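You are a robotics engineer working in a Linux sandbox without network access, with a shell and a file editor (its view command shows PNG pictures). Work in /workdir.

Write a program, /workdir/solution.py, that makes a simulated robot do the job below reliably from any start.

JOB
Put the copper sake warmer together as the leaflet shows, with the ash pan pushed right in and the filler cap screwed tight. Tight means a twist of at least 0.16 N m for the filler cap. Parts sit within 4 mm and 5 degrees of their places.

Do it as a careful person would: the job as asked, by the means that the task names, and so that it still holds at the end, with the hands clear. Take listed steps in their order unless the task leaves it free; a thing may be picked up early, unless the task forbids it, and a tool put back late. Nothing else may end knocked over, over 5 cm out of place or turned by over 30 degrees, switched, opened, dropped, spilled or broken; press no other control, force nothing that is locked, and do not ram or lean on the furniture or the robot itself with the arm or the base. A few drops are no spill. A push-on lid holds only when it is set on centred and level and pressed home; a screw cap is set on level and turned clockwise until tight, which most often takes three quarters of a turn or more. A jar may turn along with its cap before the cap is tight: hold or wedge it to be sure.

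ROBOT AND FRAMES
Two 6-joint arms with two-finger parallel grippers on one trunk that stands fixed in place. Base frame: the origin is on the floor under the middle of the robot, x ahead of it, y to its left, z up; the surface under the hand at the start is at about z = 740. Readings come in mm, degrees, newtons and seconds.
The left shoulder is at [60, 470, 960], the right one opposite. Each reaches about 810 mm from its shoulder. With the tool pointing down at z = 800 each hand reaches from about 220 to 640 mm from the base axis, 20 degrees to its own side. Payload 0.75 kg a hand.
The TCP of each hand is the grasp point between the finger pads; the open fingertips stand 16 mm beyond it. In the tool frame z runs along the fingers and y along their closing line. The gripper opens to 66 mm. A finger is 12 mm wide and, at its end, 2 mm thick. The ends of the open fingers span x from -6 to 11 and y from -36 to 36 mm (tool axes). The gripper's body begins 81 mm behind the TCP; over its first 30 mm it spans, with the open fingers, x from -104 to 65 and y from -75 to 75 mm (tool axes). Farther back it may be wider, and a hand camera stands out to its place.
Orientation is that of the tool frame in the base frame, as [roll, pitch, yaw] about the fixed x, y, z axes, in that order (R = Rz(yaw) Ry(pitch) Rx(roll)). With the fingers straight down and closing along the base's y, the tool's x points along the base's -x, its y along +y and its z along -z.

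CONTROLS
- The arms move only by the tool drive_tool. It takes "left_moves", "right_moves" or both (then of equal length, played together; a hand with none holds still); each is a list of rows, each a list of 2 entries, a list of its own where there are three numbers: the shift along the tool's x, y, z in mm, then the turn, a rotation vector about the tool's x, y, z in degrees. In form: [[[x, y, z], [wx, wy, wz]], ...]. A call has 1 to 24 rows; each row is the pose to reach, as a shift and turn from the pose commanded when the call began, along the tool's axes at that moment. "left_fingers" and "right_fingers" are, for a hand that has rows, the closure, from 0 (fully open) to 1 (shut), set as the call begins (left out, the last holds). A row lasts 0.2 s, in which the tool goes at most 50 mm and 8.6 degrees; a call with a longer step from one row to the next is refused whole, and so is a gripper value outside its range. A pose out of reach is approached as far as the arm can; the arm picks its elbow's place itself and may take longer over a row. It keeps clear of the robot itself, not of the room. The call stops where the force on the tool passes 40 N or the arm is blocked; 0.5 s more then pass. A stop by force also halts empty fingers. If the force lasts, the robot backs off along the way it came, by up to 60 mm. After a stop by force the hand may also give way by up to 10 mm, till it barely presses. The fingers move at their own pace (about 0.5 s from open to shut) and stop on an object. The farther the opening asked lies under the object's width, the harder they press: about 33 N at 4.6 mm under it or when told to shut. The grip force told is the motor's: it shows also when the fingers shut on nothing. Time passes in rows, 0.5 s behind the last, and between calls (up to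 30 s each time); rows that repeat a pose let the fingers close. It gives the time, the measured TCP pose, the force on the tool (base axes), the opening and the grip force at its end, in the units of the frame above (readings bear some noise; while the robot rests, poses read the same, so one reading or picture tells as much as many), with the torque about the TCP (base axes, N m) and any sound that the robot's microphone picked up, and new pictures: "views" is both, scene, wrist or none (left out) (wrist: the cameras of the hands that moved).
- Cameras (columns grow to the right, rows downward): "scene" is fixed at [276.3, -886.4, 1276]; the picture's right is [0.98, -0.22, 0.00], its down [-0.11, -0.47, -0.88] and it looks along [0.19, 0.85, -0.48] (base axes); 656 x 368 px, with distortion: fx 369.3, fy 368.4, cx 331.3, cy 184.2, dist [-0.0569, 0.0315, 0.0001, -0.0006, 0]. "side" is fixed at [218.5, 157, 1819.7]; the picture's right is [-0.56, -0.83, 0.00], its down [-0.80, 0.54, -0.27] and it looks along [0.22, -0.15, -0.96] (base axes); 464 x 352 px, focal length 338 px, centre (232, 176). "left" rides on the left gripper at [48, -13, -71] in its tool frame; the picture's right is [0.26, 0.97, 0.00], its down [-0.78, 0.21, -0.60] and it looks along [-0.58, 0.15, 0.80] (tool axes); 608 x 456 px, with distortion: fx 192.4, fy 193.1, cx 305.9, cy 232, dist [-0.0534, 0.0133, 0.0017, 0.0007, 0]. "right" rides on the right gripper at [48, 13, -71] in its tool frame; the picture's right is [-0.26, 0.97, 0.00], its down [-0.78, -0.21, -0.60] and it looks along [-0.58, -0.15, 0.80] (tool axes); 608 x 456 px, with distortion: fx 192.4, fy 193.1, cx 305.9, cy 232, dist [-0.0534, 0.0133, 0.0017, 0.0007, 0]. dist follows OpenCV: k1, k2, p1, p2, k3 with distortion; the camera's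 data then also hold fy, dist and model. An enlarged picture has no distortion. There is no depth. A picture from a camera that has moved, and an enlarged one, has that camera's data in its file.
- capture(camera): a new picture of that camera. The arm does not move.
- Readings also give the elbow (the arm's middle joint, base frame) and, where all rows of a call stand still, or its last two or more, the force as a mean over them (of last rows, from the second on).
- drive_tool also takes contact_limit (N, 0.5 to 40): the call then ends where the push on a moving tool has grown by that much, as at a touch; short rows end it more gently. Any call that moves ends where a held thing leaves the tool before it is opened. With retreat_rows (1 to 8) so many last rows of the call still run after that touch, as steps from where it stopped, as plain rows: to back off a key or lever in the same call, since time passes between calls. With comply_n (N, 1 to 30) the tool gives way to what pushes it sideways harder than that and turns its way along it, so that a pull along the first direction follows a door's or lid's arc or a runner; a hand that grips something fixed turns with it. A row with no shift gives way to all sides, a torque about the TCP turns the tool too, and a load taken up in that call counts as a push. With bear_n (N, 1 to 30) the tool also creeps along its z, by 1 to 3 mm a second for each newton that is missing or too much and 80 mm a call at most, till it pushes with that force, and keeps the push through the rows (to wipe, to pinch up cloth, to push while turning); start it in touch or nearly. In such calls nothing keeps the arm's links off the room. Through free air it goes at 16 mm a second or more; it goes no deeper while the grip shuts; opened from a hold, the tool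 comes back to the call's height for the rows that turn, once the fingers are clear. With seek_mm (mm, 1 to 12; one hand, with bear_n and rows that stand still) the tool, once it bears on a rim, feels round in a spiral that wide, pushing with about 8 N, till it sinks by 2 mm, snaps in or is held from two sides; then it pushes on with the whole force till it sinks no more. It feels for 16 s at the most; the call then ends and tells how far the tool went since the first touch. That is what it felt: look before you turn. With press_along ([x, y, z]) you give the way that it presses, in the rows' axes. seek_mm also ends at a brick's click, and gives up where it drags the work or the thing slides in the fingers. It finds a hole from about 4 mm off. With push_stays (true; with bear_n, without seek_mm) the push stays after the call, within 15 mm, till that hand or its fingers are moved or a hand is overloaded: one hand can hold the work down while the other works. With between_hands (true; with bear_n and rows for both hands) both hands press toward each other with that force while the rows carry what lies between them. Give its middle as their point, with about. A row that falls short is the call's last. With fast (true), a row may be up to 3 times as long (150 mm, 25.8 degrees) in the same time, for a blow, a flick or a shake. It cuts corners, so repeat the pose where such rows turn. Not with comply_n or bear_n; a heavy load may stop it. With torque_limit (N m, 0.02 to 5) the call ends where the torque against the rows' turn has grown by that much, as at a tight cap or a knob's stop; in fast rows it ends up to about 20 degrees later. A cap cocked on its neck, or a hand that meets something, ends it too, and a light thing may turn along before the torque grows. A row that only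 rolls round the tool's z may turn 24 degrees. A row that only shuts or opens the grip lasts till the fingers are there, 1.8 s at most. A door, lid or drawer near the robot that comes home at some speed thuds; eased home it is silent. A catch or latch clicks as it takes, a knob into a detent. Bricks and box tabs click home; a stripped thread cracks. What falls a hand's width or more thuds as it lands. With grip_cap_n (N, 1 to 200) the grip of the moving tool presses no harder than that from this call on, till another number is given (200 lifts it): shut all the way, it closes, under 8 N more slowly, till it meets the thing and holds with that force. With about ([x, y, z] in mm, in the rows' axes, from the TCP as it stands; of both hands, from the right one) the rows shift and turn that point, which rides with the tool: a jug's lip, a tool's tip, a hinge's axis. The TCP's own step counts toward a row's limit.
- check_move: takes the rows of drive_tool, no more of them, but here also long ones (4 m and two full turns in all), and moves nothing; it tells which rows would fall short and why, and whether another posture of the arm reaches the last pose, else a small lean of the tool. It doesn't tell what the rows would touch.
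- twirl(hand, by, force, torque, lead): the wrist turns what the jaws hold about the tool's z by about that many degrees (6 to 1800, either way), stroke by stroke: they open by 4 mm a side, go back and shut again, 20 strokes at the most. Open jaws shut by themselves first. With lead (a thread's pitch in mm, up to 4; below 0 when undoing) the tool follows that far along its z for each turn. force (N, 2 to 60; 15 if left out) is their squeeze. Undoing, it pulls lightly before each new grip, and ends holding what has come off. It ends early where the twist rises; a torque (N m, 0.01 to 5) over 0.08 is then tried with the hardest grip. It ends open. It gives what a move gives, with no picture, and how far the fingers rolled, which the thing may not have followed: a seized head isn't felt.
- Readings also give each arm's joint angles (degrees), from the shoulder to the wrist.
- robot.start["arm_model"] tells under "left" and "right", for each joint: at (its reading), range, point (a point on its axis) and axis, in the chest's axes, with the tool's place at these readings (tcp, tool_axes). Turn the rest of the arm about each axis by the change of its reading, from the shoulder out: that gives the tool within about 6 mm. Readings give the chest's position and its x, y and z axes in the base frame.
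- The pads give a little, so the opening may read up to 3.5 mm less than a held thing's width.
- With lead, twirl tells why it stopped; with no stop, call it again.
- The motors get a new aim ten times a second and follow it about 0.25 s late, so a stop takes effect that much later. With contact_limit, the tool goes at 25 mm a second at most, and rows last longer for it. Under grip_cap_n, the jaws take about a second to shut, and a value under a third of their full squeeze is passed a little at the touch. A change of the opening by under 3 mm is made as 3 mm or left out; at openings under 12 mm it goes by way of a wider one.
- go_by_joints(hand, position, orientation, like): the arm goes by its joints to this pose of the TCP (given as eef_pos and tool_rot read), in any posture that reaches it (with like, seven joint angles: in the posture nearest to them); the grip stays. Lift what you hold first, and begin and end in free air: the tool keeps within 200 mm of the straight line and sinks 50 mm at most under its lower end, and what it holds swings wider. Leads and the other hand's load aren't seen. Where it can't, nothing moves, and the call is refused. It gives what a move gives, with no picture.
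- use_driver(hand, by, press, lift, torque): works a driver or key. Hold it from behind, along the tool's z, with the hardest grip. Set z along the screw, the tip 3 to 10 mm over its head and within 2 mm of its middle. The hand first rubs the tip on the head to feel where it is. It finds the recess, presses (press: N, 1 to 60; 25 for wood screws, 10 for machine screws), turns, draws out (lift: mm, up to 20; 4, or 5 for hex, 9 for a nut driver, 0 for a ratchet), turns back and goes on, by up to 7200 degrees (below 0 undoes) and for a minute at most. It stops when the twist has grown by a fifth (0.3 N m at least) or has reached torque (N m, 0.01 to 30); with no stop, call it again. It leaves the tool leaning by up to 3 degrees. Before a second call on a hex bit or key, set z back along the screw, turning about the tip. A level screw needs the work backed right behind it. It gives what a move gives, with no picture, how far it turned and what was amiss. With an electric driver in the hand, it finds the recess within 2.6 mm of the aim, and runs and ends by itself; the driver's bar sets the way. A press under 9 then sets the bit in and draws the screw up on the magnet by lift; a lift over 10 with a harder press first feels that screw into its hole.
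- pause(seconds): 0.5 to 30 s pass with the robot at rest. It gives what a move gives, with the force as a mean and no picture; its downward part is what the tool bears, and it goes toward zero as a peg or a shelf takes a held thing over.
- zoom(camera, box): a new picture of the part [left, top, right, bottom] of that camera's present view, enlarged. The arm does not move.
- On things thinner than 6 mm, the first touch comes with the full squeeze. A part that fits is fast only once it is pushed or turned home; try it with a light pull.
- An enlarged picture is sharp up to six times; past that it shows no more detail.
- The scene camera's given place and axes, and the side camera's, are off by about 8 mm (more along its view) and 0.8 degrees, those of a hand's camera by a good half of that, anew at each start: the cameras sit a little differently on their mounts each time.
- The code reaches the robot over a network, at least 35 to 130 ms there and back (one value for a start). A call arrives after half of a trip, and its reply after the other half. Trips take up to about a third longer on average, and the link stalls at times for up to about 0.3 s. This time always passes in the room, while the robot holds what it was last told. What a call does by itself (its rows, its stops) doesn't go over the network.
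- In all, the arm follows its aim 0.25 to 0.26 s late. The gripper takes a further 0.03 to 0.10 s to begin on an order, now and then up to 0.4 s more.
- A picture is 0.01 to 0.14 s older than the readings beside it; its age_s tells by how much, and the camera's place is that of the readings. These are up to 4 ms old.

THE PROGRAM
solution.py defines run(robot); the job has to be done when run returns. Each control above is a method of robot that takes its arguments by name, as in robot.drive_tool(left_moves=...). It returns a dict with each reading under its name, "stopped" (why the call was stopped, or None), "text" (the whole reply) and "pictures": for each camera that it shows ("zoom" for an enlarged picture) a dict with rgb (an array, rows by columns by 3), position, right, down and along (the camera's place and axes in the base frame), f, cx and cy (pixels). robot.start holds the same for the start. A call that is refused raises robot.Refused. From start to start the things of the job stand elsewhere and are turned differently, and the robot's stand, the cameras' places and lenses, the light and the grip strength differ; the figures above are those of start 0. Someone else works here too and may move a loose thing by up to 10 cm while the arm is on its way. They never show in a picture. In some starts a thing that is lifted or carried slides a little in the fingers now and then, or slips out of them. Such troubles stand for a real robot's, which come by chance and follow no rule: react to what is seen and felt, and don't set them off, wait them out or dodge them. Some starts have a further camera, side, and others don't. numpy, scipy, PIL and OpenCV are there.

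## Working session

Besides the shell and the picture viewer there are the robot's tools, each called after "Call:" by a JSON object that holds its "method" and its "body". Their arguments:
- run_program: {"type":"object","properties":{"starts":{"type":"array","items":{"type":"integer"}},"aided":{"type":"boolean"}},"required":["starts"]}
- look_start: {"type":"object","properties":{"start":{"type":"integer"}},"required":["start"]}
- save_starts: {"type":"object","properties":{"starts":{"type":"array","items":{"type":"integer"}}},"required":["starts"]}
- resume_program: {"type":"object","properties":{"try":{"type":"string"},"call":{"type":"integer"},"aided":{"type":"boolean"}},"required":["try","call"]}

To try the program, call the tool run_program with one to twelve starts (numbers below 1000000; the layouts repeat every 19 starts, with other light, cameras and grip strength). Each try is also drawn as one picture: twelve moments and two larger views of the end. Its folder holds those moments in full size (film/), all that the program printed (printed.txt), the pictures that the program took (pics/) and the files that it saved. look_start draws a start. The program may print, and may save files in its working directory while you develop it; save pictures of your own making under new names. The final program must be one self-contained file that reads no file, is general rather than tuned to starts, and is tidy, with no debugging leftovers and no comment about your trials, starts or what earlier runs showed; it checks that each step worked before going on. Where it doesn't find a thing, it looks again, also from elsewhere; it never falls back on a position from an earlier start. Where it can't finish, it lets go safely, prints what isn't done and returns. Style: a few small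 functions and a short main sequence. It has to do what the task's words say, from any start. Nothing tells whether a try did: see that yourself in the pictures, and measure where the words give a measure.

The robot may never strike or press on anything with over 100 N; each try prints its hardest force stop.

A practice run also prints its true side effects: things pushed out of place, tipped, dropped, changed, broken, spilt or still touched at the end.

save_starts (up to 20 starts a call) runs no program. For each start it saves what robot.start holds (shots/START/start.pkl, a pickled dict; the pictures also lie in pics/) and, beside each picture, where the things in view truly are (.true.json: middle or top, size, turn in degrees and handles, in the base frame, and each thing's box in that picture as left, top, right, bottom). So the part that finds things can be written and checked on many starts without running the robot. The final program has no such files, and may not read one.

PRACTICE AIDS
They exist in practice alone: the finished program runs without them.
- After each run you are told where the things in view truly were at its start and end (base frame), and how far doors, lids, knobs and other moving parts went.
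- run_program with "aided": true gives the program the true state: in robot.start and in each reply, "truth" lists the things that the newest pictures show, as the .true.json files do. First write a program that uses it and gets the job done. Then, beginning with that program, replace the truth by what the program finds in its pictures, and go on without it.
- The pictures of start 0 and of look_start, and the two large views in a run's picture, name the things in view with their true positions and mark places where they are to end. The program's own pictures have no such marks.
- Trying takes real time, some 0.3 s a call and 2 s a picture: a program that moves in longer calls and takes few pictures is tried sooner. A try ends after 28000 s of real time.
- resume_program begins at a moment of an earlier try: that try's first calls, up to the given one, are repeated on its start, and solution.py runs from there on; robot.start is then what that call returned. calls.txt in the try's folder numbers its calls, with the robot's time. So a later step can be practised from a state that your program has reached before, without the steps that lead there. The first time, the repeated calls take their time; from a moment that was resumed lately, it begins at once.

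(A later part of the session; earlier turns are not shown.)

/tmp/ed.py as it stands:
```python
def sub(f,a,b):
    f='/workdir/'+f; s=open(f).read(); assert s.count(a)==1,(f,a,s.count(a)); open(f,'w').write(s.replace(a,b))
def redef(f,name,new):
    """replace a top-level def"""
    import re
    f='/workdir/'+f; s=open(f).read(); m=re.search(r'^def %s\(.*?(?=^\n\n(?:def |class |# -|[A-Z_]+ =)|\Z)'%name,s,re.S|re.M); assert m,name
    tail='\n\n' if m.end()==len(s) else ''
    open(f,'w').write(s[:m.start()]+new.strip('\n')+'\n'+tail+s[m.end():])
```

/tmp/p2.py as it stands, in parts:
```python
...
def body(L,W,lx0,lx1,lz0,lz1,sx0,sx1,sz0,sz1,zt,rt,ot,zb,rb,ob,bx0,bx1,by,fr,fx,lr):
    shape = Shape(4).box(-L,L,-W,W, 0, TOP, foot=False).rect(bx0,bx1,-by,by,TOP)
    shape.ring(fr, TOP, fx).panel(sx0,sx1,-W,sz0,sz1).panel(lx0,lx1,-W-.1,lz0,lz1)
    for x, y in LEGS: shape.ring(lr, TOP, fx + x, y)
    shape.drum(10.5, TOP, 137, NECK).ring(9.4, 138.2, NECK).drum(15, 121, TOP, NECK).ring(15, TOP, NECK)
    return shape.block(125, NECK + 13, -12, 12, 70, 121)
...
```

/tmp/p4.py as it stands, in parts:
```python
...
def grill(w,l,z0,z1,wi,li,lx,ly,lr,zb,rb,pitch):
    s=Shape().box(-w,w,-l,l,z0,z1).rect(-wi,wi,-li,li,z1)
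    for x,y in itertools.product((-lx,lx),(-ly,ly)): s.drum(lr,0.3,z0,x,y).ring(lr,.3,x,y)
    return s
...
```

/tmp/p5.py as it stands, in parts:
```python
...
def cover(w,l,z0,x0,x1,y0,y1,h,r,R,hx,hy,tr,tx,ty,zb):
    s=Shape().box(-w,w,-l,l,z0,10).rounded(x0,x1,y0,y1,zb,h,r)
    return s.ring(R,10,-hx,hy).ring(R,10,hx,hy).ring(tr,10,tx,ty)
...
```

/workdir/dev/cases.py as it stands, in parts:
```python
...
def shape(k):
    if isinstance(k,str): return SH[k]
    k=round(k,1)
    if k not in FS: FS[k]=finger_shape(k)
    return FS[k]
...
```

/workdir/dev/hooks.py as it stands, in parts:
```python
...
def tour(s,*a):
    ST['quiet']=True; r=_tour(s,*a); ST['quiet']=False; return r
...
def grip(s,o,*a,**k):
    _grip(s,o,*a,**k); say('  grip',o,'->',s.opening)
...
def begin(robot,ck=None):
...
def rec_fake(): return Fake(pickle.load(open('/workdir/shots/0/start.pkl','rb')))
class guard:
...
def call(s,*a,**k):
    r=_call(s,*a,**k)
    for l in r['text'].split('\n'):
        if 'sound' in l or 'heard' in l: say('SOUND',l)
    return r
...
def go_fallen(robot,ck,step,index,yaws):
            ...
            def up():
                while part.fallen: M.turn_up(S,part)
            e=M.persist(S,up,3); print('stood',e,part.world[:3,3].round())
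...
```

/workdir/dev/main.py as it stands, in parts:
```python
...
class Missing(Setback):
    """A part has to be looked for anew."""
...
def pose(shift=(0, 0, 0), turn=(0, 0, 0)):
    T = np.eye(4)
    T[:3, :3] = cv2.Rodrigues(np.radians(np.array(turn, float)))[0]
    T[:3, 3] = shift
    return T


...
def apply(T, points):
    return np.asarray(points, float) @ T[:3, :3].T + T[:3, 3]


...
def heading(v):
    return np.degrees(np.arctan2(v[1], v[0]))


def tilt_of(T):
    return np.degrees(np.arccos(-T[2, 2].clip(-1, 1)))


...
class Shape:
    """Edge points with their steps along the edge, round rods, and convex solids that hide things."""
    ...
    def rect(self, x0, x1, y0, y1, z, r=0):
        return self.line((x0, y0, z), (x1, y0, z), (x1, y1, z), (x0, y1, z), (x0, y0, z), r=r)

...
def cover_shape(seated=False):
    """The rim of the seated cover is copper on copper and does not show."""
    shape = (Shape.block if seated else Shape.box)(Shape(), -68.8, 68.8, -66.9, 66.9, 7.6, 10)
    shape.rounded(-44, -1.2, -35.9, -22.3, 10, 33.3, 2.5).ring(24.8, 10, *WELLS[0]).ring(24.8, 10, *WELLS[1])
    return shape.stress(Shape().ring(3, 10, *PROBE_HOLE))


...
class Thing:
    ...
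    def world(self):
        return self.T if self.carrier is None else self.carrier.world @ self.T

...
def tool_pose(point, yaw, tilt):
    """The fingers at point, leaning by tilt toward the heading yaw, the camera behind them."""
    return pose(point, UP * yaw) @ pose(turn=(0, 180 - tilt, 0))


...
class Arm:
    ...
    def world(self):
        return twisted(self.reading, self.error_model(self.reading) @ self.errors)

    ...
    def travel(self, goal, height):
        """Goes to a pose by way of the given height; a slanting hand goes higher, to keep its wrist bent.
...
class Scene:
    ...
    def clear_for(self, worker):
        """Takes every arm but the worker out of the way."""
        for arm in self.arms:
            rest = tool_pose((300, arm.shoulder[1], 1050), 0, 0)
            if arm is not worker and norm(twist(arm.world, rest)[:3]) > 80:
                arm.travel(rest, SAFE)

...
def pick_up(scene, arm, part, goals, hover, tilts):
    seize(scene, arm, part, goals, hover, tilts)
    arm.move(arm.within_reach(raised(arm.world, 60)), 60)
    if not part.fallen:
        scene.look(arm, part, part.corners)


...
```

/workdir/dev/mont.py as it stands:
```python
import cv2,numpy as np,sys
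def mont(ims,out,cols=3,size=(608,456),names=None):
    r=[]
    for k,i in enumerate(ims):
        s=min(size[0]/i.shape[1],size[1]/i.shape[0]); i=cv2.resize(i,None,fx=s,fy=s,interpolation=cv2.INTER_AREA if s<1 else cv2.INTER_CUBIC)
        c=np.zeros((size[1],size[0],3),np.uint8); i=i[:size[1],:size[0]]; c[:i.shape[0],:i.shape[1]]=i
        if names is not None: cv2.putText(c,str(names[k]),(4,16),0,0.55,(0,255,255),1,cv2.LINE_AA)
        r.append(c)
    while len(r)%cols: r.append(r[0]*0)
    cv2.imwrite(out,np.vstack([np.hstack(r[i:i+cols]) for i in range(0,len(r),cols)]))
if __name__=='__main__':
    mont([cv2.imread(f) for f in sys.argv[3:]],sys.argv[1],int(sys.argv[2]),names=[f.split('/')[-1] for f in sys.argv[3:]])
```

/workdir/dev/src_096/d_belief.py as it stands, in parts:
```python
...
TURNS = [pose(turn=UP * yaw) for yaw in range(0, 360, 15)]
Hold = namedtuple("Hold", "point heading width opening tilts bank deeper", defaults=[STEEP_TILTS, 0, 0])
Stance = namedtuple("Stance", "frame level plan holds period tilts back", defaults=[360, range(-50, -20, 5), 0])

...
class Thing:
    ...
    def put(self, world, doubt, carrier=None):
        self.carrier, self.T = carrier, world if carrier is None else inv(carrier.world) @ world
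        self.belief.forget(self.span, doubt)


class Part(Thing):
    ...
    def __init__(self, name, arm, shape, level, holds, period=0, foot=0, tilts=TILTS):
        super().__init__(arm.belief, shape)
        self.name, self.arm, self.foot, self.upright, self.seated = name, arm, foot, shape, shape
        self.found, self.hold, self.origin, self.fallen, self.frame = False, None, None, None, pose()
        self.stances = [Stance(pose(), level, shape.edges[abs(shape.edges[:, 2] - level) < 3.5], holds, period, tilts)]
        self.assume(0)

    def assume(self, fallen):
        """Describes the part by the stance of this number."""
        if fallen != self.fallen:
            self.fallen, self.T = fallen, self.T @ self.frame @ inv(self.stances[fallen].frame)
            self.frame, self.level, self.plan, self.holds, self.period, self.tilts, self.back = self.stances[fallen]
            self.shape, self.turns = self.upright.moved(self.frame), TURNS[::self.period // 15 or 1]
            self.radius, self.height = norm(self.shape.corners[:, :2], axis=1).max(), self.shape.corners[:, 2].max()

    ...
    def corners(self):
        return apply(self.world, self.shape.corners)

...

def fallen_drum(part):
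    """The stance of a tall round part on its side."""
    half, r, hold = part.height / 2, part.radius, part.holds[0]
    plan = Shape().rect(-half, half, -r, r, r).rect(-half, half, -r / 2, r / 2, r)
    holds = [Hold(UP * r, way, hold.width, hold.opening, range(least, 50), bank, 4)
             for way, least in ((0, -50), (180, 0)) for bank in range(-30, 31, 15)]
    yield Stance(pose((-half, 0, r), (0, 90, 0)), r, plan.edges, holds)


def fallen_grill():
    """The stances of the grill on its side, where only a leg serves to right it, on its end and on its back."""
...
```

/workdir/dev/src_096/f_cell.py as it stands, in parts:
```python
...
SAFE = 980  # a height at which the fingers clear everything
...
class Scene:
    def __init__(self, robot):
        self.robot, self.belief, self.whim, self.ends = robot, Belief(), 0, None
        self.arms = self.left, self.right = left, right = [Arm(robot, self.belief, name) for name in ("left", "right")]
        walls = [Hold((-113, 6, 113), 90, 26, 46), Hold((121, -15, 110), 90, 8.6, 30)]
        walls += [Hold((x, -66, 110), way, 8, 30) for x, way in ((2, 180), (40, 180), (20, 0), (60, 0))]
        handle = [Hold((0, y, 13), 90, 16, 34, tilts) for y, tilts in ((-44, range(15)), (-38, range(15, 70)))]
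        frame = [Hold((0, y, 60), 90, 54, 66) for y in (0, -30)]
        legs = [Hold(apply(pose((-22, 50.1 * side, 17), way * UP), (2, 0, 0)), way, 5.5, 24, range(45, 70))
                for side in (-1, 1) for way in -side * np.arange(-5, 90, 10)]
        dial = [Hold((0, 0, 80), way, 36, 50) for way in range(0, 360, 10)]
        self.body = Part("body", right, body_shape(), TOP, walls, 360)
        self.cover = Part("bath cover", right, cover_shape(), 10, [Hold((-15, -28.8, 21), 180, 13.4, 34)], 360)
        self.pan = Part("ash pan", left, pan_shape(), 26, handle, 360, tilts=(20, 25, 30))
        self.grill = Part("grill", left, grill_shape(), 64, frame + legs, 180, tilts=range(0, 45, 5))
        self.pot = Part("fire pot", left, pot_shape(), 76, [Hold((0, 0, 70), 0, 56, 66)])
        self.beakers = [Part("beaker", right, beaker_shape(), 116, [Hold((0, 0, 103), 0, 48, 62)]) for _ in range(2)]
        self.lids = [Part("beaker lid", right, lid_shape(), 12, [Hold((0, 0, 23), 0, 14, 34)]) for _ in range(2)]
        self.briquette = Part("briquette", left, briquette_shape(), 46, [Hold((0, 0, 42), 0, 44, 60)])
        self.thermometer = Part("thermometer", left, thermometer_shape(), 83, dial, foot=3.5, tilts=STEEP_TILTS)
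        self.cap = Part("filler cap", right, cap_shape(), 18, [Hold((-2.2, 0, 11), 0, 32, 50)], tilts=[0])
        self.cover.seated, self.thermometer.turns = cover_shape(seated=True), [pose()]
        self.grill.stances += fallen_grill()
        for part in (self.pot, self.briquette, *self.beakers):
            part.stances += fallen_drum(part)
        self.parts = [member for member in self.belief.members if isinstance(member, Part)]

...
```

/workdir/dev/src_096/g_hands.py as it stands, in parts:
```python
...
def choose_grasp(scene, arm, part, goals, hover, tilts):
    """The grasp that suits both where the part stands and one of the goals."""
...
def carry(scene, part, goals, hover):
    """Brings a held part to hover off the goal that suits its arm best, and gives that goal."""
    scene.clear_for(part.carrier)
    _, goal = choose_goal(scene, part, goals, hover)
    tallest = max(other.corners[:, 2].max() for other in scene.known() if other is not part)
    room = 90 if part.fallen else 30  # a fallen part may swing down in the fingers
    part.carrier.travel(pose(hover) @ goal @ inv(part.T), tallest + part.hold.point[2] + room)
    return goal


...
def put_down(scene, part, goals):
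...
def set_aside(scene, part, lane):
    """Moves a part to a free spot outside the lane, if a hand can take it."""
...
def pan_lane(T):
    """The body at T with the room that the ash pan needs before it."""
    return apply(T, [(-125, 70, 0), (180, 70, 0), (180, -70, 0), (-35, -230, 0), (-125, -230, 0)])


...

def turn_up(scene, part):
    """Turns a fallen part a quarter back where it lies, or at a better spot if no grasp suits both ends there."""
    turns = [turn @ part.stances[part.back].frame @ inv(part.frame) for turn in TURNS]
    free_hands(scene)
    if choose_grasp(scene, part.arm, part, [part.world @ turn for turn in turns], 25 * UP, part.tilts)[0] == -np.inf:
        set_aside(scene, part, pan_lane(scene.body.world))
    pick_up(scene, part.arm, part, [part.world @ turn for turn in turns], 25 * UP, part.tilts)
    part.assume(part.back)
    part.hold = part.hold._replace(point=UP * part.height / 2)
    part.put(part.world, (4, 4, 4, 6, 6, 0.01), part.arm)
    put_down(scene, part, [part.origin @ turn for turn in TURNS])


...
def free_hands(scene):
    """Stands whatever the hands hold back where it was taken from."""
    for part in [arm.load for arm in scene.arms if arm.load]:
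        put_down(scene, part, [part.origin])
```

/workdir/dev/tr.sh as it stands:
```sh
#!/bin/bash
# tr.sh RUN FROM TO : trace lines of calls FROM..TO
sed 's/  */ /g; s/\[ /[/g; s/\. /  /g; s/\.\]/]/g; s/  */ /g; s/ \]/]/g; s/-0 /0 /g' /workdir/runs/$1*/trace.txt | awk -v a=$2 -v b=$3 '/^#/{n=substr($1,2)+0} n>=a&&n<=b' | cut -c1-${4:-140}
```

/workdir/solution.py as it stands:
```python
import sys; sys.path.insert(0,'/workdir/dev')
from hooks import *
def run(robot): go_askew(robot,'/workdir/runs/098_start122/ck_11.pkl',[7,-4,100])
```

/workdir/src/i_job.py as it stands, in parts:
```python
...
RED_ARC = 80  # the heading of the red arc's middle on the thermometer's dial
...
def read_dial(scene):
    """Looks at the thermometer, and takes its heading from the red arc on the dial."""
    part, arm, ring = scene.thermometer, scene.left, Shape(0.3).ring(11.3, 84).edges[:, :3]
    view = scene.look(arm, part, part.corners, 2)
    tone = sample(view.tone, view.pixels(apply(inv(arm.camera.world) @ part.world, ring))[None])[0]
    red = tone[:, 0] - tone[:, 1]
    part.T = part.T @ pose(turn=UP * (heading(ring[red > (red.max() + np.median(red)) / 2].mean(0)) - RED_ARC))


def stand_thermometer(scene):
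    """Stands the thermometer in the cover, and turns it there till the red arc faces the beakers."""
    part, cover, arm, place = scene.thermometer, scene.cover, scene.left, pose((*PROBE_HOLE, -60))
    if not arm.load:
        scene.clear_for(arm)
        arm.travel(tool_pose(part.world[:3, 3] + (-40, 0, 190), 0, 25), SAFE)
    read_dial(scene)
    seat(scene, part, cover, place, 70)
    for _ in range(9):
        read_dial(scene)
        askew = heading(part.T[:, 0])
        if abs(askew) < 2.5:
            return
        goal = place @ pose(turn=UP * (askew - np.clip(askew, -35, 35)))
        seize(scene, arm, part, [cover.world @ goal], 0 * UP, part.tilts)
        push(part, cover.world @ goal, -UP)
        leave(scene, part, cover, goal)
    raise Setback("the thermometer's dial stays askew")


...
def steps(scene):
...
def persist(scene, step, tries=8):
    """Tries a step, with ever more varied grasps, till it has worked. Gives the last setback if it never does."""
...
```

```bash
cd /workdir && dev/tr.sh 099 686 960 150 | grep -v "DIAL\| off " | grep -n "see l body\|see l bath\|take\|leave\|carry\|STOP\|SHORT\| f[0-9]" | awk '{print}' | cut -c1-130 | sed -n 1,140p | awk '/see/{ if ($0 !~ /\[(-?0(\.[0-4])? ?){6}\]/) print; next} {print}'
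```

```text
6:#690 take left thermometer tilt35 hd70
20:#703 carry thermometer
24:#707 see l body 0.80 n66 [-0.9 0.6 0.4 0 0.1 0.1]
26:#707 see l bath cover 0.65 n131 [-0.1 -0.4 0.7 -0.6 0.2 0]
39:#713 mv l [0 0 -7] miss [-0.6 1.9 0.1 0.2 0 0.4] F [7 -12 1] w34.2 f2 
40:#714 see l body 0.75 n58 [0.1 0.6 -0.1 0 0 0]
42:#714 see l bath cover 0.59 n48 [-0.5 -0.5 0.6 -0.1 -0.1 -0.1]
43:#715 mv l [1 -1 -13] miss [0.3 0.7 -3.8 0.4 0 0.2] F [2 -2 3] w34.2 f1 
44:#716 mv l [0 -1 -15] miss [0.9 0.6 -3.4 0.4 0.1 0.4] F [0 0 4] w34.2 f1 
45:#717 mv l [-1 -1 -15] miss [0.8 0.6 -2.4 0.3 0 0.2] F [0 -1 4] w34.2 f1 
46:#718 mv l [-1 -1 -16] miss [0.5 0.1 1.6 0.1 -0.4 -0.2] F [-1 0 8] w34.2 f1 
47:#718 leave thermometer bath cover
52:#722 see l bath cover 0.63 n73 [0.1 -0.6 1.2 -0.1 0 0]
56:#723 take left thermometer tilt35 hd80
68:#735 mv l [-1 -1 -0] miss [1.5 1.2 -0.2 0.1 0 -0] F [-7 14 -0] w34.2 f1 
69:#735 leave thermometer bath cover
73:#739 see l body 0.82 n214 [-1.1 -0.9 1 -0.1 0.2 0]
82:#743 take left thermometer tilt35 hd80
93:#753 carry thermometer
97:#757 see l body 0.84 n57 [-0.6 -0.2 0.3 -0.1 0.1 -0.1]
99:#757 see l bath cover 0.59 n124 [0.4 0 1.1 -0.3 0 0.2]
120:#767 mv l [-1 0 -9] miss [0.1 0.1 -1.3 0 0 0.1] F [-4 7 0] w34.2 f2 
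124:#769 mv l [0 1 -12] miss [1.2 -0.8 3.7 -0.4 -0.4 0] F [-1 2 4] w34.4 f1 
125:#770 mv l [-1 1 -22] miss [1.6 -1.9 -1.5 -0.1 -0.2 -0.1] F [-2 1 4] w34.2 f1 
126:#771 mv l [-2 2 -17] miss [1.7 -2.3 -0.9 -0.3 -0.1 -0.1] F [1 0 4] w34.2 f1 
127:#772 mv l [-2 2 -18] miss [2.3 -3.2 7.6 0 -0.9 -0.8] F [-3 2 15] w34.2 f1 
128:#773 mv l [-1 1 -6] miss [1 -1.1 5.4 0 -0.8 -0.7] F [-8 11 11] w34.2 f2 
129:#774 mv l [-4 2 -5] miss [4.2 -1.2 5 -0.3 -0.9 -0.2] F [10 -12 2] w34.2 f2 
130:#775 mv l [-3 5 -5] miss [3.3 -1.8 3.6 -0.7 -0.2 0.5] F [9 -17 -2] w34.2 f2 
131:#775 leave thermometer bath cover
135:#779 see l body 0.81 n189 [-1.2 -0.6 1.3 -0.1 0.3 0.1]
136:#779 see l bath cover 0.53 n70 [-0.3 0.1 -0.9 0.1 -0.2 0]
144:#783 take left thermometer tilt40 hd10
157:#795 carry thermometer
162:#800 see l body 0.56 n45 [-0.8 -1.2 -0.2 0 0.1 0.1]
164:#800 see l bath cover 0.73 n56 [-0.4 0.5 -0.1 0 0.1 -0.1]
209:#823 mv l [1 1 -6] miss [0.4 0.8 3.8 0 -0.3 -0.3] F [2 -1 4] w34.4 f2 
250:#843 mv l [1 1 -7] miss [0.9 1.8 -1.5 0.4 0 -0.1] F [0 0 3] w34.4 f2 
251:#844 see l body 0.60 n20 [-1 -0.4 -2.8 0 0 -0.1]
255:#846 see l body 0.75 n30 [0.8 1.2 2.6 0.1 0 -0.1]
262:#849 mv l [0 0 -5] miss [-0.2 0.7 0.8 0 -0.2 -0.3] F [13 -12 1] w34.4 f2 
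263:#850 see l body 0.69 n22 [-0.5 0 0 0 0 0]
270:#852 see l bath cover 0.77 n48 [0 0 0.5 0 0 -0]
315:#875 mv l [2 1 -8] miss [0.9 1.1 -4.1 0.5 0.1 -0.2] F [1 -1 3] w34.2 f2 
316:#876 see l body 0.65 n19 [-0.8 -0.2 -2.4 0 0 -0.1]
318:#877 mv l [0 1 -12] miss [0.9 0.1 0.7 0.1 0.1 -0] F [15 -14 0] w34.2 f1 
319:#878 mv l [-1 0 -19] miss [0.6 0.8 -4.9 0.3 -0.1 -0.2] F [5 -3 3] w34.2 f1 
320:#879 mv l [-1 -1 -14] miss [1.1 0.6 -2.6 0.2 0 -0] F [2 0 4] w34.4 f1 
321:#880 mv l [-1 -1 -16] miss [1.5 -0.4 2 -0.1 -0.3 -0.2] F [2 1 7] w34.2 f1 
322:#880 leave thermometer bath cover
326:#884 see l body 0.65 n65 [-1.1 0.4 1.3 0 0 -0.3]
327:#884 see l bath cover 0.74 n50 [1.7 -0.2 1 0.1 0.7 0.2]
```

```bash
cd /workdir; dev/tr.sh 099 880 945 150 | grep -v "DIAL\| off " | cut -c1-125 | awk '/see/{ if ($0 !~ /\[(-?0(\.[0-3])? ?){6}\]/) print; next} {print}' | head -90; echo; dev/tr.sh 099 743 757 125 | grep -v DIAL; dev/tr.sh 099 783 800 125 | grep -v DIAL; grep -h DIAL runs/099*/trace.txt | awk '{printf "%s:%s ",$1,$6}'
```

```text
#880 mv l [-1 -1 -16] miss [1.5 -0.4 2 -0.1 -0.3 -0.2] F [2 1 7] w34.2 f1 
#880 leave thermometer bath cover
#881 mv l [0 0 0] miss [0 -0.1 0 0 0.1 0.1] F [-7 8 2] w34.2 
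#882 grip 50 -> 50.2
#883 mv l [5 23 36] miss [-0.8 -0.2 0 -0.2 0 -0.1] F [13 -14 -4] w50.4 
#884 see l body 0.65 n65 [-1.1 0.4 1.3 0 0 -0.3]
#884 see l bath cover 0.74 n50 [1.7 -0.2 1 0.1 0.7 0.2]
#884 see l thermometer 0.65 n117 [0.3 1.7 -0.9 0.6 0 0]
#884 LEFT thermometer [0.2 1.3 -0.7 0.4 -0.1 -0]
#885 see l thermometer 0.78 n116 [0.9 0.4 -0.6 0.1 -0.2 -0]
#885 take left thermometer tilt30 hd-220
#886 grip 50 -> 50.4
#887 mv l [0 0 58] miss [0.7 -0.9 1.8 -0.2 -0.2 0] F [3 -4 -5] w50.4 
#888 mv l [-9 -14 -2] miss [-1.8 -0.8 0.7 0.3 -0.1 0.2] F [-7 11 -2] w50.4 
#889 mv l [2 1 -35] miss [0.7 1.1 0.4 0.1 0.1 -0] F [0 0 4] w50.4 
#890 see l thermometer 0.60 n117 [0.7 1.2 1 -0.2 -0.6 -0]
#891 mv l [1 -3 -41] miss [1.1 -0.1 -1.2 0.2 -0.2 0.2] F [0 0 4] w50.4 
#892 see l thermometer 0.72 n117 [-0.7 -0.2 0.2 0 0.4 0]
#893 mv l [3 -7 -16] miss [0 -2.7 3.2 -0.3 0.4 -0.2] F [-7 9 2] w50.4 
#894 mv l [0 3 -3] miss [-1.1 0.4 -0.5 0.1 0 -0.3] F [14 -17 -2] w50.4 
#895 grip 0 -> 34.4
#896 mv l [-1 0 0] miss [0.5 1.2 0.4 -0.1 -0.5 -0.1] F [6 -6 0] w34.4 f1 
#897 mv l [-1 -1 -0] miss [0.8 0.1 0.1 0 -0.2 0.2] F [-5 10 2] w34.4 f1 
#898 mv l [-1 0 -0] miss [0.9 -0.6 0.2 -0.3 -0.3 0.3] F [-5 10 -0] w34.4 f1 
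#898 leave thermometer bath cover
#899 mv l [0 0 0] miss [0 -0.1 0.1 0.1 -0.1 0.1] F [-4 9 0] w34.4 
#900 grip 50 -> 50.4
#901 mv l [-14 11 40] miss [-0.5 1.2 -1.7 0.3 0.2 0] F [9 -16 -3] w50.4 
#902 see l body 0.83 n156 [0.2 0.5 1 0 0.1 0.2]
#902 see l bath cover 0.49 n67 [-1.1 0.3 -1.1 0.2 -0.6 0]
#902 see l thermometer 0.70 n117 [0.7 -0.5 -0.1 -0.2 1.1 -0]
#902 LEFT thermometer [0.6 -0.4 -0.1 -0.2 1.1 -0]
#903 see l thermometer 0.76 n117 [0.3 -0.5 -0.1 -0.3 -0.3 -0]
#903 take left thermometer tilt35 hd-230
#904 grip 50 -> 50.4
#905 mv l [0 0 51] miss [-0.5 -2.2 3.4 -0.5 -0.4 -0.1] F [2 -2 -6] w50.4 
#906 mv l [5 1 -3] miss [-0.4 2.2 -2.6 0.5 0.1 0.2] F [9 -18 1] w50.4 
#907 mv l [0 -2 -31] miss [0.6 0.4 1.2 0 0.1 -0.1] F [0 -1 4] w50.4 
#908 see l thermometer 0.53/0.51/0.52 n117 [-1.6 -0.8 0.1 -0.7 0.6 0]
#909 mv l [2 -1 -42] miss [1 0.3 0 -0.3 -0.1 0.3] F [0 0 4] w50.4 
#910 see l thermometer 0.77 n117 [0.5 1 -0.2 0.6 -0.1 0]
#911 mv l [7 -7 -17] miss [-0.4 -2.3 3.2 0 -0.2 -0.3] F [-8 12 2] w50.2 
#912 mv l [0 2 -3] miss [-2.2 0 -2.6 0.3 0.1 -0.4] F [7 -14 -1] w50.2 
#913 mv l [2 0 3] miss [-1.4 -0.6 -1.3 -0.1 0.2 0.2] F [-1 -3 -4] w50.2 
#914 grip 0 -> 34.4
#915 mv l [0 0 0] miss [-0.8 -0.6 -0.6 -0.1 -0.1 0.1] F [-5 7 1] w34.4 f1 
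#916 mv l [1 1 1] miss [-1 -1.6 -0.5 0.2 0.1 0.1] F [-7 13 0] w34.4 f1 
#917 mv l [1 2 1] miss [-1.4 -2.2 -0.8 -0.2 0.1 -0.1] F [-4 8 1] w34.4 f1 
#917 leave thermometer bath cover
#918 mv l [0 0 0] miss [0 -0.3 0 0.3 0 0.2] F [-11 20 0] w34.4 
#919 grip 50 -> 50.4
#920 mv l [-20 4 38] miss [3.4 3.1 -2.7 0 -0.1 0.5] F [7 -14 -4] w50.4 
#921 see l body 0.79 n215 [0.6 -0.4 0.3 -0.2 0 -0]
#921 see l thermometer 0.75 n117 [-0.6 0.6 0.1 0.1 0.8 0]
#921 LEFT thermometer [-0.4 0.5 0.3 0.1 0.7 0]
#922 see l thermometer 0.82 n117 [-0.4 0.5 -0.5 0.1 0 0]
#922 take left thermometer tilt35 hd-260
#923 grip 50 -> 50.4
#924 mv l [0 0 54] miss [0.5 -1.2 -4.1 0.2 -0.1 -0.1] F [-4 10 -4] w50.4 
#925 mv l [3 1 4] miss [1.1 0.6 1.8 -0.3 0.2 0.3] F [10 -19 1] w50.4 
#926 mv l [-1 -1 -35] miss [-1.9 -2 0.7 0.2 0.2 -0] F [0 -1 5] w50.4 
#927 see l thermometer 0.62 n119 [-0.3 -0.2 1.6 0.1 0.2 0]
#928 mv l [4 2 -40] miss [-0.8 -1.2 0.8 0 -0.2 -0.4] F [0 0 4] w50.4 
#929 see l thermometer 0.78 n118 [-0.3 0.9 -0.7 0.2 -0.1 0]
#930 mv l [10 -5 -19] miss [-0.1 -1.2 2 0 0 0.1] F [-8 12 2] w50.4 
#931 grip 0 -> 34.2
#932 mv l [0 0 -0] miss [-0.5 0.2 0 -0.3 -0.2 -0.3] F [-6 11 2] w34.2 f1 
#933 mv l [0 0 -0] miss [-0.3 -0.1 0.3 -0.2 -0.1 -0.6] F [-5 11 2] w34.2 f1 
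#934 mv l [0 0 -1] miss [0.1 -0.7 0.4 -0.1 -0.2 -0.2] F [-2 4 4] w34.2 f1 
#934 leave thermometer bath cover
#935 mv l [0 0 0] miss [0.1 -1.1 0.1 -0.2 0 0.1] F [-1 3 2] w34.2 
#936 grip 50 -> 50.2
#937 mv l [-20 5 38] miss [0.7 2.7 -4.4 0.3 0 0.2] F [8 -16 -2] w50.2 
#938 see l body 0.77 n214 [0.3 -0.4 0.5 -0.1 0 0]
#938 see l bath cover 0.41 n47 [-0.1 0.3 -0.6 -0.1 0.1 -0]
#938 see l thermometer 0.75 n118 [1.1 0.7 0.5 0.6 0.8 0]
#938 LEFT thermometer [1 0.6 0.5 0.5 0.8 0]
#939 see l thermometer 0.81 n117 [0.3 0.5 -0.3 0 -0.3 0]
#940 mv l [0 0 52] miss [-1.3 -0.7 -0.7 0 0.1 -0.1] F [-7 15 -4] w50.2 
#941 mv l [-44 265 35] miss [0.7 0.7 3.9 -0.8 0 0.1] F [8 -8 1] w50.2 
#942 mv l [-45 265 31] miss [-1.4 -0.5 0.4 -0.7 -0.1 -0.2] F [-6 0 -5] w50.2 

#743 see l thermometer 0.77 n119 [-0.8 0.8 1.2 0.7 0.4 0]
#743 seat thermometer bath cover
#743 take left thermometer tilt35 hd80
#744 grip 50 -> 50.2
#745 mv l [39 -11 -12] miss [-0.5 1.9 -1.5 0.6 0.3 0.2] F [10 -18 1] w50.2 
#746 mv l [0 -2 -31] miss [0.1 -1.6 -0.9 -0.1 0.1 -0.3] F [2 -3 4] w50.2 
#747 see l thermometer 0.68 n127 [-0.8 -0.6 0.7 0 0.5 0]
#748 mv l [2 2 -40] miss [0.9 0.2 1.6 -0.1 -0.1 0.1] F [0 -1 5] w50.2 
#749 see l thermometer 0.76 n119 [0.4 0.2 -0.7 -0.2 -0.5 0]
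#750 mv l [9 -6 -19] miss [0.4 0.1 1.3 -0.1 -0.2 0.2] F [-8 12 2] w50.2 
#751 grip 0 -> 34.2
#752 mv l [0 0 60] miss [-0.3 1.4 -3.7 0.3 0.2 0.2] F [3 -4 -7] w34.2 
#753 see l thermometer 0.83 n163 [0.2 -0.9 -1.2 -0.4 0.1 0]
#753 carry thermometer
#754 mv l [0 0 81] miss [-0.3 1 0.9 0.1 -0.1 0.1] F [-9 18 -6] w34.2 
#755 mv l [1 -2 -1] miss [-0.5 -2.3 0.8 -0.1 -0.1 -0.4] F [-10 19 -6] w34.2 
#756 mv l [0 2 -44] miss [-1.4 0.1 0.6 0.4 0.4 -0] F [12 -22 1] w34.2 
#757 see l body 0.84 n57 [-0.6 -0.2 0.3 -0.1 0.1 -0.1]
#757 see l thermometer 0.77 n189 [0.2 -0.1 0 -0.1 -0.1 0]
#757 see l bath cover 0.59 n124 [0.4 0 1.1 -0.3 0 0.2]
#757 line_up thermometer bath cover
#783 see l thermometer 0.75 n119 [-0.5 1.3 0.6 0.8 0.4 0]
#783 seat thermometer bath cover
#783 take left thermometer tilt40 hd10
#784 grip 50 -> 50.2
#785 mv l [31 -17 -16] miss [-0.8 2.2 -6.6 1 0.7 -0] F [1 -2 4] w50.2 
#786 mv l [1 -2 -26] miss [0 -0.6 1.5 -0.2 -0.3 0.1] F [6 -16 -2] w50.2 
#787 see l thermometer 0.71 n117 [-1.5 0.1 -0.6 0.3 0.4 -0]
#788 mv l [1 1 -43] miss [-0.5 -0.2 -0.8 0.2 0.1 0.1] F [-3 5 3] w50.2 
#789 see l thermometer 0.82 n117 [0.4 0.4 -0.6 0 -0.1 0]
#790 mv l [14 0 -16] miss [2.7 -1.1 3.4 -0.6 -0.4 -0.1] F [0 -1 4] w50.2 
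#791 mv l [-3 1 -3] miss [-1.2 2.8 -3.9 0.6 0.3 0.2] F [-4 12 3] w50.4 
#792 mv l [1 -3 4] miss [-1 1 -4 0.5 0 0] F [-7 18 2] w50.2 
#793 grip 0 -> 34.4
#794 mv l [0 0 60] miss [-0.6 -0.6 -8.1 0.8 0.2 -0.2] F [-4 12 -1] w34.4 
#795 see l thermometer 0.79 n156 [-0.3 0.2 -1.3 0.2 0.1 -0]
#795 carry thermometer
#796 mv l [-11 17 92] miss [-0.1 -4.3 -2.4 0 0.1 -0.3] F [1 -2 0] w34.4 
#797 mv l [9 -4 1] miss [-2.7 5.8 3.8 0.1 -0.1 0.1] F [8 -15 1] w34.4 
#798 mv l [12 -9 -3] miss [3.6 -0.7 1.9 -0.2 0 0.1] F [-5 4 0] w34.4 
#799 mv l [-4 1 -51] miss [-3 1 -6.7 0.8 0.8 -0.2] F [12 -12 -2] w34.4 
#800 see l body 0.56 n45 [-0.8 -1.2 -0.2 0 0.1 0.1]
#800 see l thermometer 0.62 n190 [0.3 -0.7 -0.1 -0.4 -0.2 0]
#800 see l bath cover 0.73 n56 [-0.4 0.5 -0.1 0 0.1 -0.1]
#800 line_up thermometer bath cover
#690:-111.2 #695:-111.2 #697:-111.2 #699:-111.2 #703:-111.2 #707:-111.1 #708:-111.1 #710:-111.1 #712:-111.1 #714:-111.1 #722:-111.1 #723:-111.1 #728:-111.1 #730:-111.1 #739:-111.0 #740:-111.0 #743:-111.0 #747:-111.0 #749:-111.0 #753:-111.0 #757:-111.0 #758:-111.1 #760:-111.1 #762:-111.1 #764:-111.1 #766:-111.1 #768:-111.2 #779:-111.1 #780:-111.1 #783:-111.1 #787:-111.1 #789:-111.1 #795:-111.1 #800:-111.2 #801:-111.1 #803:-111.1 #805:-111.1 #808:-111.1 #810:-111.1 #812:-111.1 #814:-111.1 #816:-111.1 #818:-111.1 #820:-111.1 #822:-111.1 #824:-111.2 #826:-111.2 #828:-111.2 #830:-111.2 #832:-111.1 #834:-111.1 #836:-111.2 #838:-111.1 #840:-111.1 #842:-111.1 #844:-111.2 #846:-111.3 #848:-111.3 #850:-111.3 #852:-111.2 #854:-111.2 #856:-111.2 #858:-111.3 #860:-111.2 #862:-111.2 #864:-111.2 #866:-111.2 #868:-111.2 #870:-111.2 #872:-111.2 #874:-111.2 #876:-111.3 #884:-111.3 #885:-111.3 #890:-111.3 #892:-111.3 #902:-111.2 #903:-111.2 #908:-111.2 #910:-111.2 #921:-111.2 #922:-111.2 #927:-111.2 #929:-111.2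 #938:-111.2 #939:-111.2 
```

```bash
cd /workdir && cat dev/drop.sh; cat >> dev/hooks.py <<'E'
def drop_thermo(S,at,yaw,lean=0):
    """practice only: lets the thermometer fall over the table"""
    part=S.thermometer; arm=S.left; S.clear_for(arm)
    arm.travel(tool_pose(part.world[:3,3]+(-40,0,190),0,25),SAFE); M.read_dial(S)
    M.pick_up(S,arm,part,[S.cover.world@pose((*PROBE_HOLE,-60))],95*UP,part.tilts)
    arm.travel(tool_pose(at,yaw,tilt_of(arm.world)+lean),900); arm.grip(arm.opening+5); arm.call('pause',seconds=4)
def go_thermo(robot,ck,at,yaw,lean=0,recover=True):
    S=begin(robot,ck); part=S.thermometer
    with guard():
        drop_thermo(S,at,yaw,lean)
        if not recover:
            for k in range(2): S.tour(S.left,[(at[0]-70,at[1],1000,0,10)]); S.left.call('pause',seconds=5)
            return
        def first():
            if not first.done: first.done=True; raise Missing(part)
            print('found',part.fallen,part.world[:3,3].round(),round(heading(part.world[:,0])))
            list(M.steps(S))[11][1]()
        first.done=False; print(M.persist(S,first,5)); M.persist(S,partial(M.withdraw,S),2)
E
printf "import sys; sys.path.insert(0,'/workdir/dev')\nfrom hooks import *\ndef run(robot): go_thermo(robot,'/workdir/runs/098_start122/ck_11.pkl',(540,230,900),-30,0,False)\n" > solution.py
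```

```text
#!/bin/bash
# drop.sh RUN STEP PARTINDEX "height,(dx,dy),last"
D=$(ls -d /workdir/runs/$1*|head -1); grep -h "CHECKPOINT $2\$" $D/trace.txt
printf "import sys; sys.path.insert(0,'/workdir/dev')\nfrom hooks import *\ndef run(robot): go_drop(robot,'$D/ck_$2.pkl',$2,$3,$4)\n" > /workdir/solution.py
```

Call:
{"method": "resume_program", "body": {"try": "098_start122", "call": 686}}

```text
start 122: the program ran to its end; ended at 1032 s after 27 calls; force stops 0; side effects: none; picture: runs/100_start122/film.png
truly, at the start (base frame, mm): copper warmer body middle [648.0, -162.0, 809.0], turned -102.0 degrees; ash pan middle [421.0, 63.0, 755.0], turned -102.0 degrees; iron fire pot middle [523.0, 179.0, 778.0], turned -110.0 degrees; charcoal briquette middle [438.0, 230.0, 763.0], turned -87.0 degrees; snack grill middle [613.0, 108.0, 772.0], turned 4.0 degrees; bath cover middle [474.0, -460.0, 757.0], turned -97.0 degrees; tin beaker middle [645.0, -374.0, 798.0], turned -118.0 degrees; beaker lid middle [393.0, -246.0, 754.0], turned -125.0 degrees; tin beaker middle [603.0, -513.0, 798.0], turned -99.0 degrees; beaker lid middle [480.0, -321.0, 754.0], turned -70.0 degrees; sake thermometer middle [629.0, 254.0, 786.0], turned -90.0 degrees; filler cap middle [431.0, -85.0, 749.0], turned -53.0 degrees
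truly, at the end (base frame, mm): copper warmer body middle [469.0, -21.0, 809.0], turned -111.0 degrees; ash pan middle [462.0, 87.0, 768.0], turned -110.0 degrees; iron fire pot middle [505.0, 72.0, 844.0], turned -72.0 degrees; charcoal briquette middle [506.0, 71.0, 875.0], turned -92.0 degrees; snack grill middle [505.0, 71.0, 882.0], turned 69.0 degrees; bath cover middle [461.0, -43.0, 876.0], turned -111.0 degrees; tin beaker middle [472.0, -82.0, 842.0], turned -99.0 degrees; beaker lid middle [471.0, -82.0, 907.0], turned -117.0 degrees; tin beaker middle [495.0, -20.0, 842.0], turned -64.0 degrees; beaker lid middle [495.0, -21.0, 907.0], turned -46.0 degrees; sake thermometer middle [340.0, 135.0, 751.0], turned -74.0 degrees; filler cap middle [285.0, -156.0, 749.0], turned -53.0 degrees
```

```bash
cd /workdir && ls runs/100_start122/film runs/100_start122/pics | tr '\n' ' '; python3 dev/mont.py /tmp/m.png 3 $(ls runs/100_start122/film/*.png | tail -4) $(ls runs/100_start122/pics/*zoom.png | tail -2)
```

```text
runs/100_start122/film: 00_978s.png 01_978s.png 02_978s.png 03_1032s.png 04_1032s.png 05_1032s.png 06_1032s.png 07_1032s.png 08_1032s.png 09_1032s.png 10_1032s.png 11_1032s.png  runs/100_start122/pics: 742_zoom.json 742_zoom.png 746_zoom.json 746_zoom.png 751_zoom.json 751_zoom.png 753_zoom.json 753_zoom.png 757_zoom.json 757_zoom.png 765_zoom.json 765_zoom.png 768_zoom.json 768_zoom.png 
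```

View /tmp/m.png

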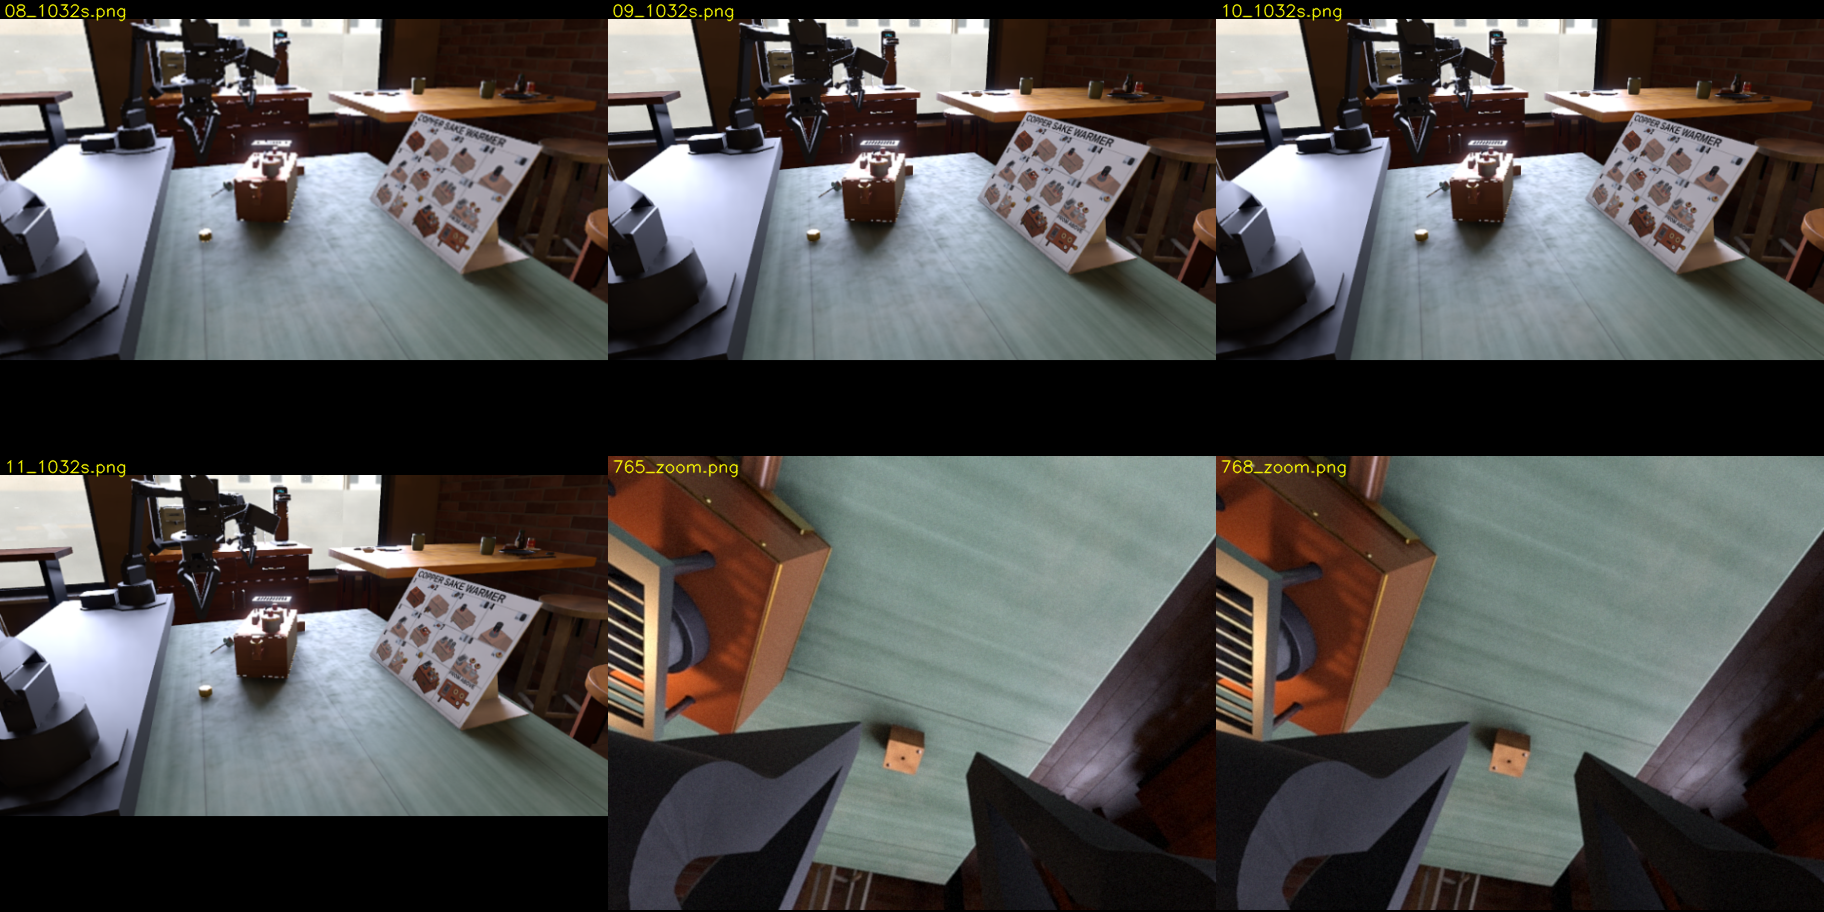

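```bash
cd /workdir/dev && cp -r ../src src_099 && cat > _e.py <<'E'
from ed import *
sub('src/d_belief.py','''Stance = namedtuple("Stance", "frame level plan holds period tilts back", defaults=[360, range(-50, -20, 5), 0])''',
 '''Stance = namedtuple("Stance", "frame level plan holds period tilts back foot", defaults=[360, range(-50, -20, 5), 0, 0])''')
sub('src/d_belief.py','''        self.name, self.arm, self.foot, self.upright, self.seated = name, arm, foot, shape, shape
        self.found, self.hold, self.origin, self.fallen, self.frame = False, None, None, None, pose()
        self.stances = [Stance(pose(), level, shape.edges[abs(shape.edges[:, 2] - level) < 3.5], holds, period, tilts)]
''','''        self.name, self.arm, self.upright, self.seated = name, arm, shape, shape
        self.found, self.hold, self.origin, self.fallen, self.frame = False, None, None, None, pose()
        plan = shape.edges[abs(shape.edges[:, 2] - level) < 3.5]
        self.stances = [Stance(pose(), level, plan, holds, period, tilts, foot=foot)]
''')
sub('src/d_belief.py','''            self.fallen, self.T = fallen, self.T @ self.frame @ inv(self.stances[fallen].frame)
            self.frame, self.level, self.plan, self.holds, self.period, self.tilts, self.back = self.stances[fallen]
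''','''            stance = self.stances[fallen]
            self.fallen, self.T = fallen, self.T @ self.frame @ inv(stance.frame)
            self.frame, self.level, self.plan, self.holds, self.period, self.tilts, self.back, self.foot = stance
''')
sub('src/d_belief.py','''def fallen_drum(part):
    """The stance of a tall round part on its side."""
    half, r, hold = part.height / 2, part.radius, part.holds[0]
    plan = Shape().rect(-half, half, -r, r, r).rect(-half, half, -r / 2, r / 2, r)
    holds = [Hold(UP * r, way, hold.width, hold.opening, range(least, 50), bank, 4)
             for way, least in ((0, -50), (180, 0)) for bank in range(-30, 31, 15)]
    yield Stance(pose((-half, 0, r), (0, 90, 0)), r, plan.edges, holds)
''','''def lying_holds(part, point):
    """Holds across a round part that lies along x."""
    return [Hold(point, way, part.holds[0].width, part.holds[0].opening, range(least, 50), bank, min(4, point[2] - 19))
            for way, least in ((0, -50), (180, 0)) for bank in range(-30, 31, 15)]


def fallen_drum(part):
    """The stance of a tall round part on its side."""
    half, r = part.height / 2, part.radius
    plan = Shape().rect(-half, half, -r, r, r).rect(-half, half, -r / 2, r / 2, r)
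    yield Stance(pose((-half, 0, r), (0, 90, 0)), r, plan.edges, lying_holds(part, UP * r))


def fallen_thermometer(part):
    """The stance of the thermometer on the rim of its dial and the tip of its stem."""
    frame, plan = pose((-55, 0, 0.6), (0, 76.2, 0)), Shape().rect(13, 26, -18, 18, 15).rect(-35, 13, -2.5, 2.5, 15)
    yield Stance(frame, 15, plan.edges, lying_holds(part, apply(frame, 79 * UP)))
''')
sub('src/f_cell.py','''        self.cover.seated, self.thermometer.turns = cover_shape(seated=True), [pose()]
        self.grill.stances += fallen_grill()
''','''        self.cover.seated = cover_shape(seated=True)
        self.grill.stances += fallen_grill()
        self.thermometer.stances += fallen_thermometer(self.thermometer)
''')
sub('src/g_hands.py','''    room = 90 if part.fallen else 30  # a fallen part may swing down in the fingers
    part.carrier.travel(pose(hover) @ goal @ inv(part.T), tallest + part.hold.point[2] + room)
''','''    room = 82 if part.fallen else 22  # a fallen part may swing down in the fingers
    part.carrier.travel(pose(hover) @ goal @ inv(part.T), tallest + inv(part.T)[2, 3] + room)
''')
redef('src/g_hands.py','turn_up','''
def turn_up(scene, part, place):
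    """Turns a fallen part a quarter back where it lies, or at a better spot if no grasp suits both ends there.

    A part that cannot stand by itself stays in the hand, to go straight to its place.
    """
    stance = part.stances[part.back]

    def goals():
        return [(place if stance.foot else part.world) @ turn @ stance.frame @ inv(part.frame) for turn in TURNS]

    free_hands(scene)
    if choose_grasp(scene, part.arm, part, goals(), 25 * UP, part.tilts)[0] == -np.inf:
        set_aside(scene, part, pan_lane(scene.body.world))
    pick_up(scene, part.arm, part, goals(), 25 * UP, part.tilts)
    part.assume(part.back)
    part.put(part.world, (4, 4, 4, 6, 6, 0.01), part.arm)
    if not stance.foot:
        put_down(scene, part, [part.origin @ turn for turn in TURNS])
''')
sub('src/g_hands.py','        turn_up(scene, part)\n','        turn_up(scene, part, host.world @ place)\n')
sub('src/i_job.py','''.mean(0)) - RED_ARC))
''','''.mean(0)) - RED_ARC))
    part.turns = [pose()]
''')
sub('src/i_job.py','''    if not arm.load:
        scene.clear_for(arm)
        arm.travel(tool_pose(part.world[:3, 3] + (-40, 0, 190), 0, 25), SAFE)
    read_dial(scene)
''','''    if not (arm.load or part.fallen):
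        scene.clear_for(arm)
        arm.travel(tool_pose(part.world[:3, 3] + (-40, 0, 190), 0, 25), SAFE)
        read_dial(scene)
''')
E
python3 _e.py && sed -i 's/M.turn_up(S,part)/M.turn_up(S,part,None)/' hooks.py && grep -n "fallen_drum\|\.foot\|hold.point" ../src/*.py | cut -c1-170; cd /workdir; printf "import sys; sys.path.insert(0,'/workdir/dev')\nfrom hooks import *\ndef run(robot): go_thermo(robot,'/workdir/runs/098_start122/ck_11.pkl',(540,230,900),-30)\n" > solution.py; cd /tmp && python3 -c "
import sys; sys.path.insert(0,'/workdir/dev')
from hooks import *
S=Scene(rec_fake()); p=S.thermometer; p.assume(1); print(p.shape.corners[:,2].min(),p.height,p.radius,p.holds[0],S.briquette.stances[1].holds[0])"
```

```text
../src/c_vision.py:158:    field = top_view(views, TABLE + part.foot + part.level, corner, size, blur)
../src/c_vision.py:173:    return [(merit[r, c], pose((corner[0] + 2 * c, corner[1] + 2 * r, TABLE + part.foot), UP * turn[r, c]))
../src/d_belief.py:85:            self.frame, self.level, self.plan, self.holds, self.period, self.tilts, self.back, self.foot = stance
../src/d_belief.py:105:        upright = pose((*world[:2, 3], TABLE + self.foot), UP * heading(world[:, 0]))
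../src/d_belief.py:106:        loose = 2 if self.foot else 0.1
../src/d_belief.py:116:def fallen_drum(part):
../src/d_belief.py:135:        holds = [hold._replace(point=apply(lean, hold.point)) for hold in holds]
../src/f_cell.py:35:            part.stances += fallen_drum(part)
../src/g_hands.py:8:    banked = pose(hold.point, UP * hold.heading) @ pose(turn=(hold.bank, 0, 0))
../src/g_hands.py:62:    above = (TOP if part is scene.body else part.height) - hold.point[2]
../src/g_hands.py:175:    loose = [other for other in scene.parts[1:] if other is not part and other.carrier is None and not other.foot]
../src/g_hands.py:190:        return [(place if stance.foot else part.world) @ turn @ stance.frame @ inv(part.frame) for turn in TURNS]
../src/g_hands.py:198:    if not stance.foot:
../src/g_hands.py:209:        if choose_grasp(scene, part.arm, part, goals, hover, part.tilts)[0] == -np.inf and not part.foot:
../src/h_body.py:25:    way = [apply(slid(body.world, hold.point, shift * share), body.shape.corners) for share in (0, 0.5, 1)]
../src/h_body.py:31:    return [part for part in scene.parts[1:] if part.carrier is None and not part.foot
../src/h_body.py:39:        shift = share * (apply(workplace(body.world), hold.point) - apply(body.world, hold.point)) + [0, aside, 0]
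../src/h_body.py:40:        end = slid(body.world, hold.point, shift)
../src/h_body.py:61:        end = slid(start, hold.point, shift * share)
-0.8251451554642851 37.87869401739565 55.121534491697695 Hold(point=array([21.72,  0.  , 19.44]), heading=0, width=36, opening=50, tilts=range(-50, 50), bank=-30, deeper=np.float64(0.4441431487078873)) Hold(point=array([ 0. ,  0. , 22.1]), heading=0, width=44, opening=60, tilts=range(-50, 50), bank=-30, deeper=np.float64(3.100000000000005))
```

```bash
cd /workdir/dev && cat > _e.py <<'E'
from ed import *
sub('src/d_belief.py','bank, min(4, point[2] - 19))','bank, 4)')
sub('src/d_belief.py','apply(frame, 79 * UP)','apply(frame, 80 * UP)')
E
python3 _e.py; cat ../solution.py
```

```text
import sys; sys.path.insert(0,'/workdir/dev')
from hooks import *
def run(robot): go_thermo(robot,'/workdir/runs/098_start122/ck_11.pkl',(540,230,900),-30)
```

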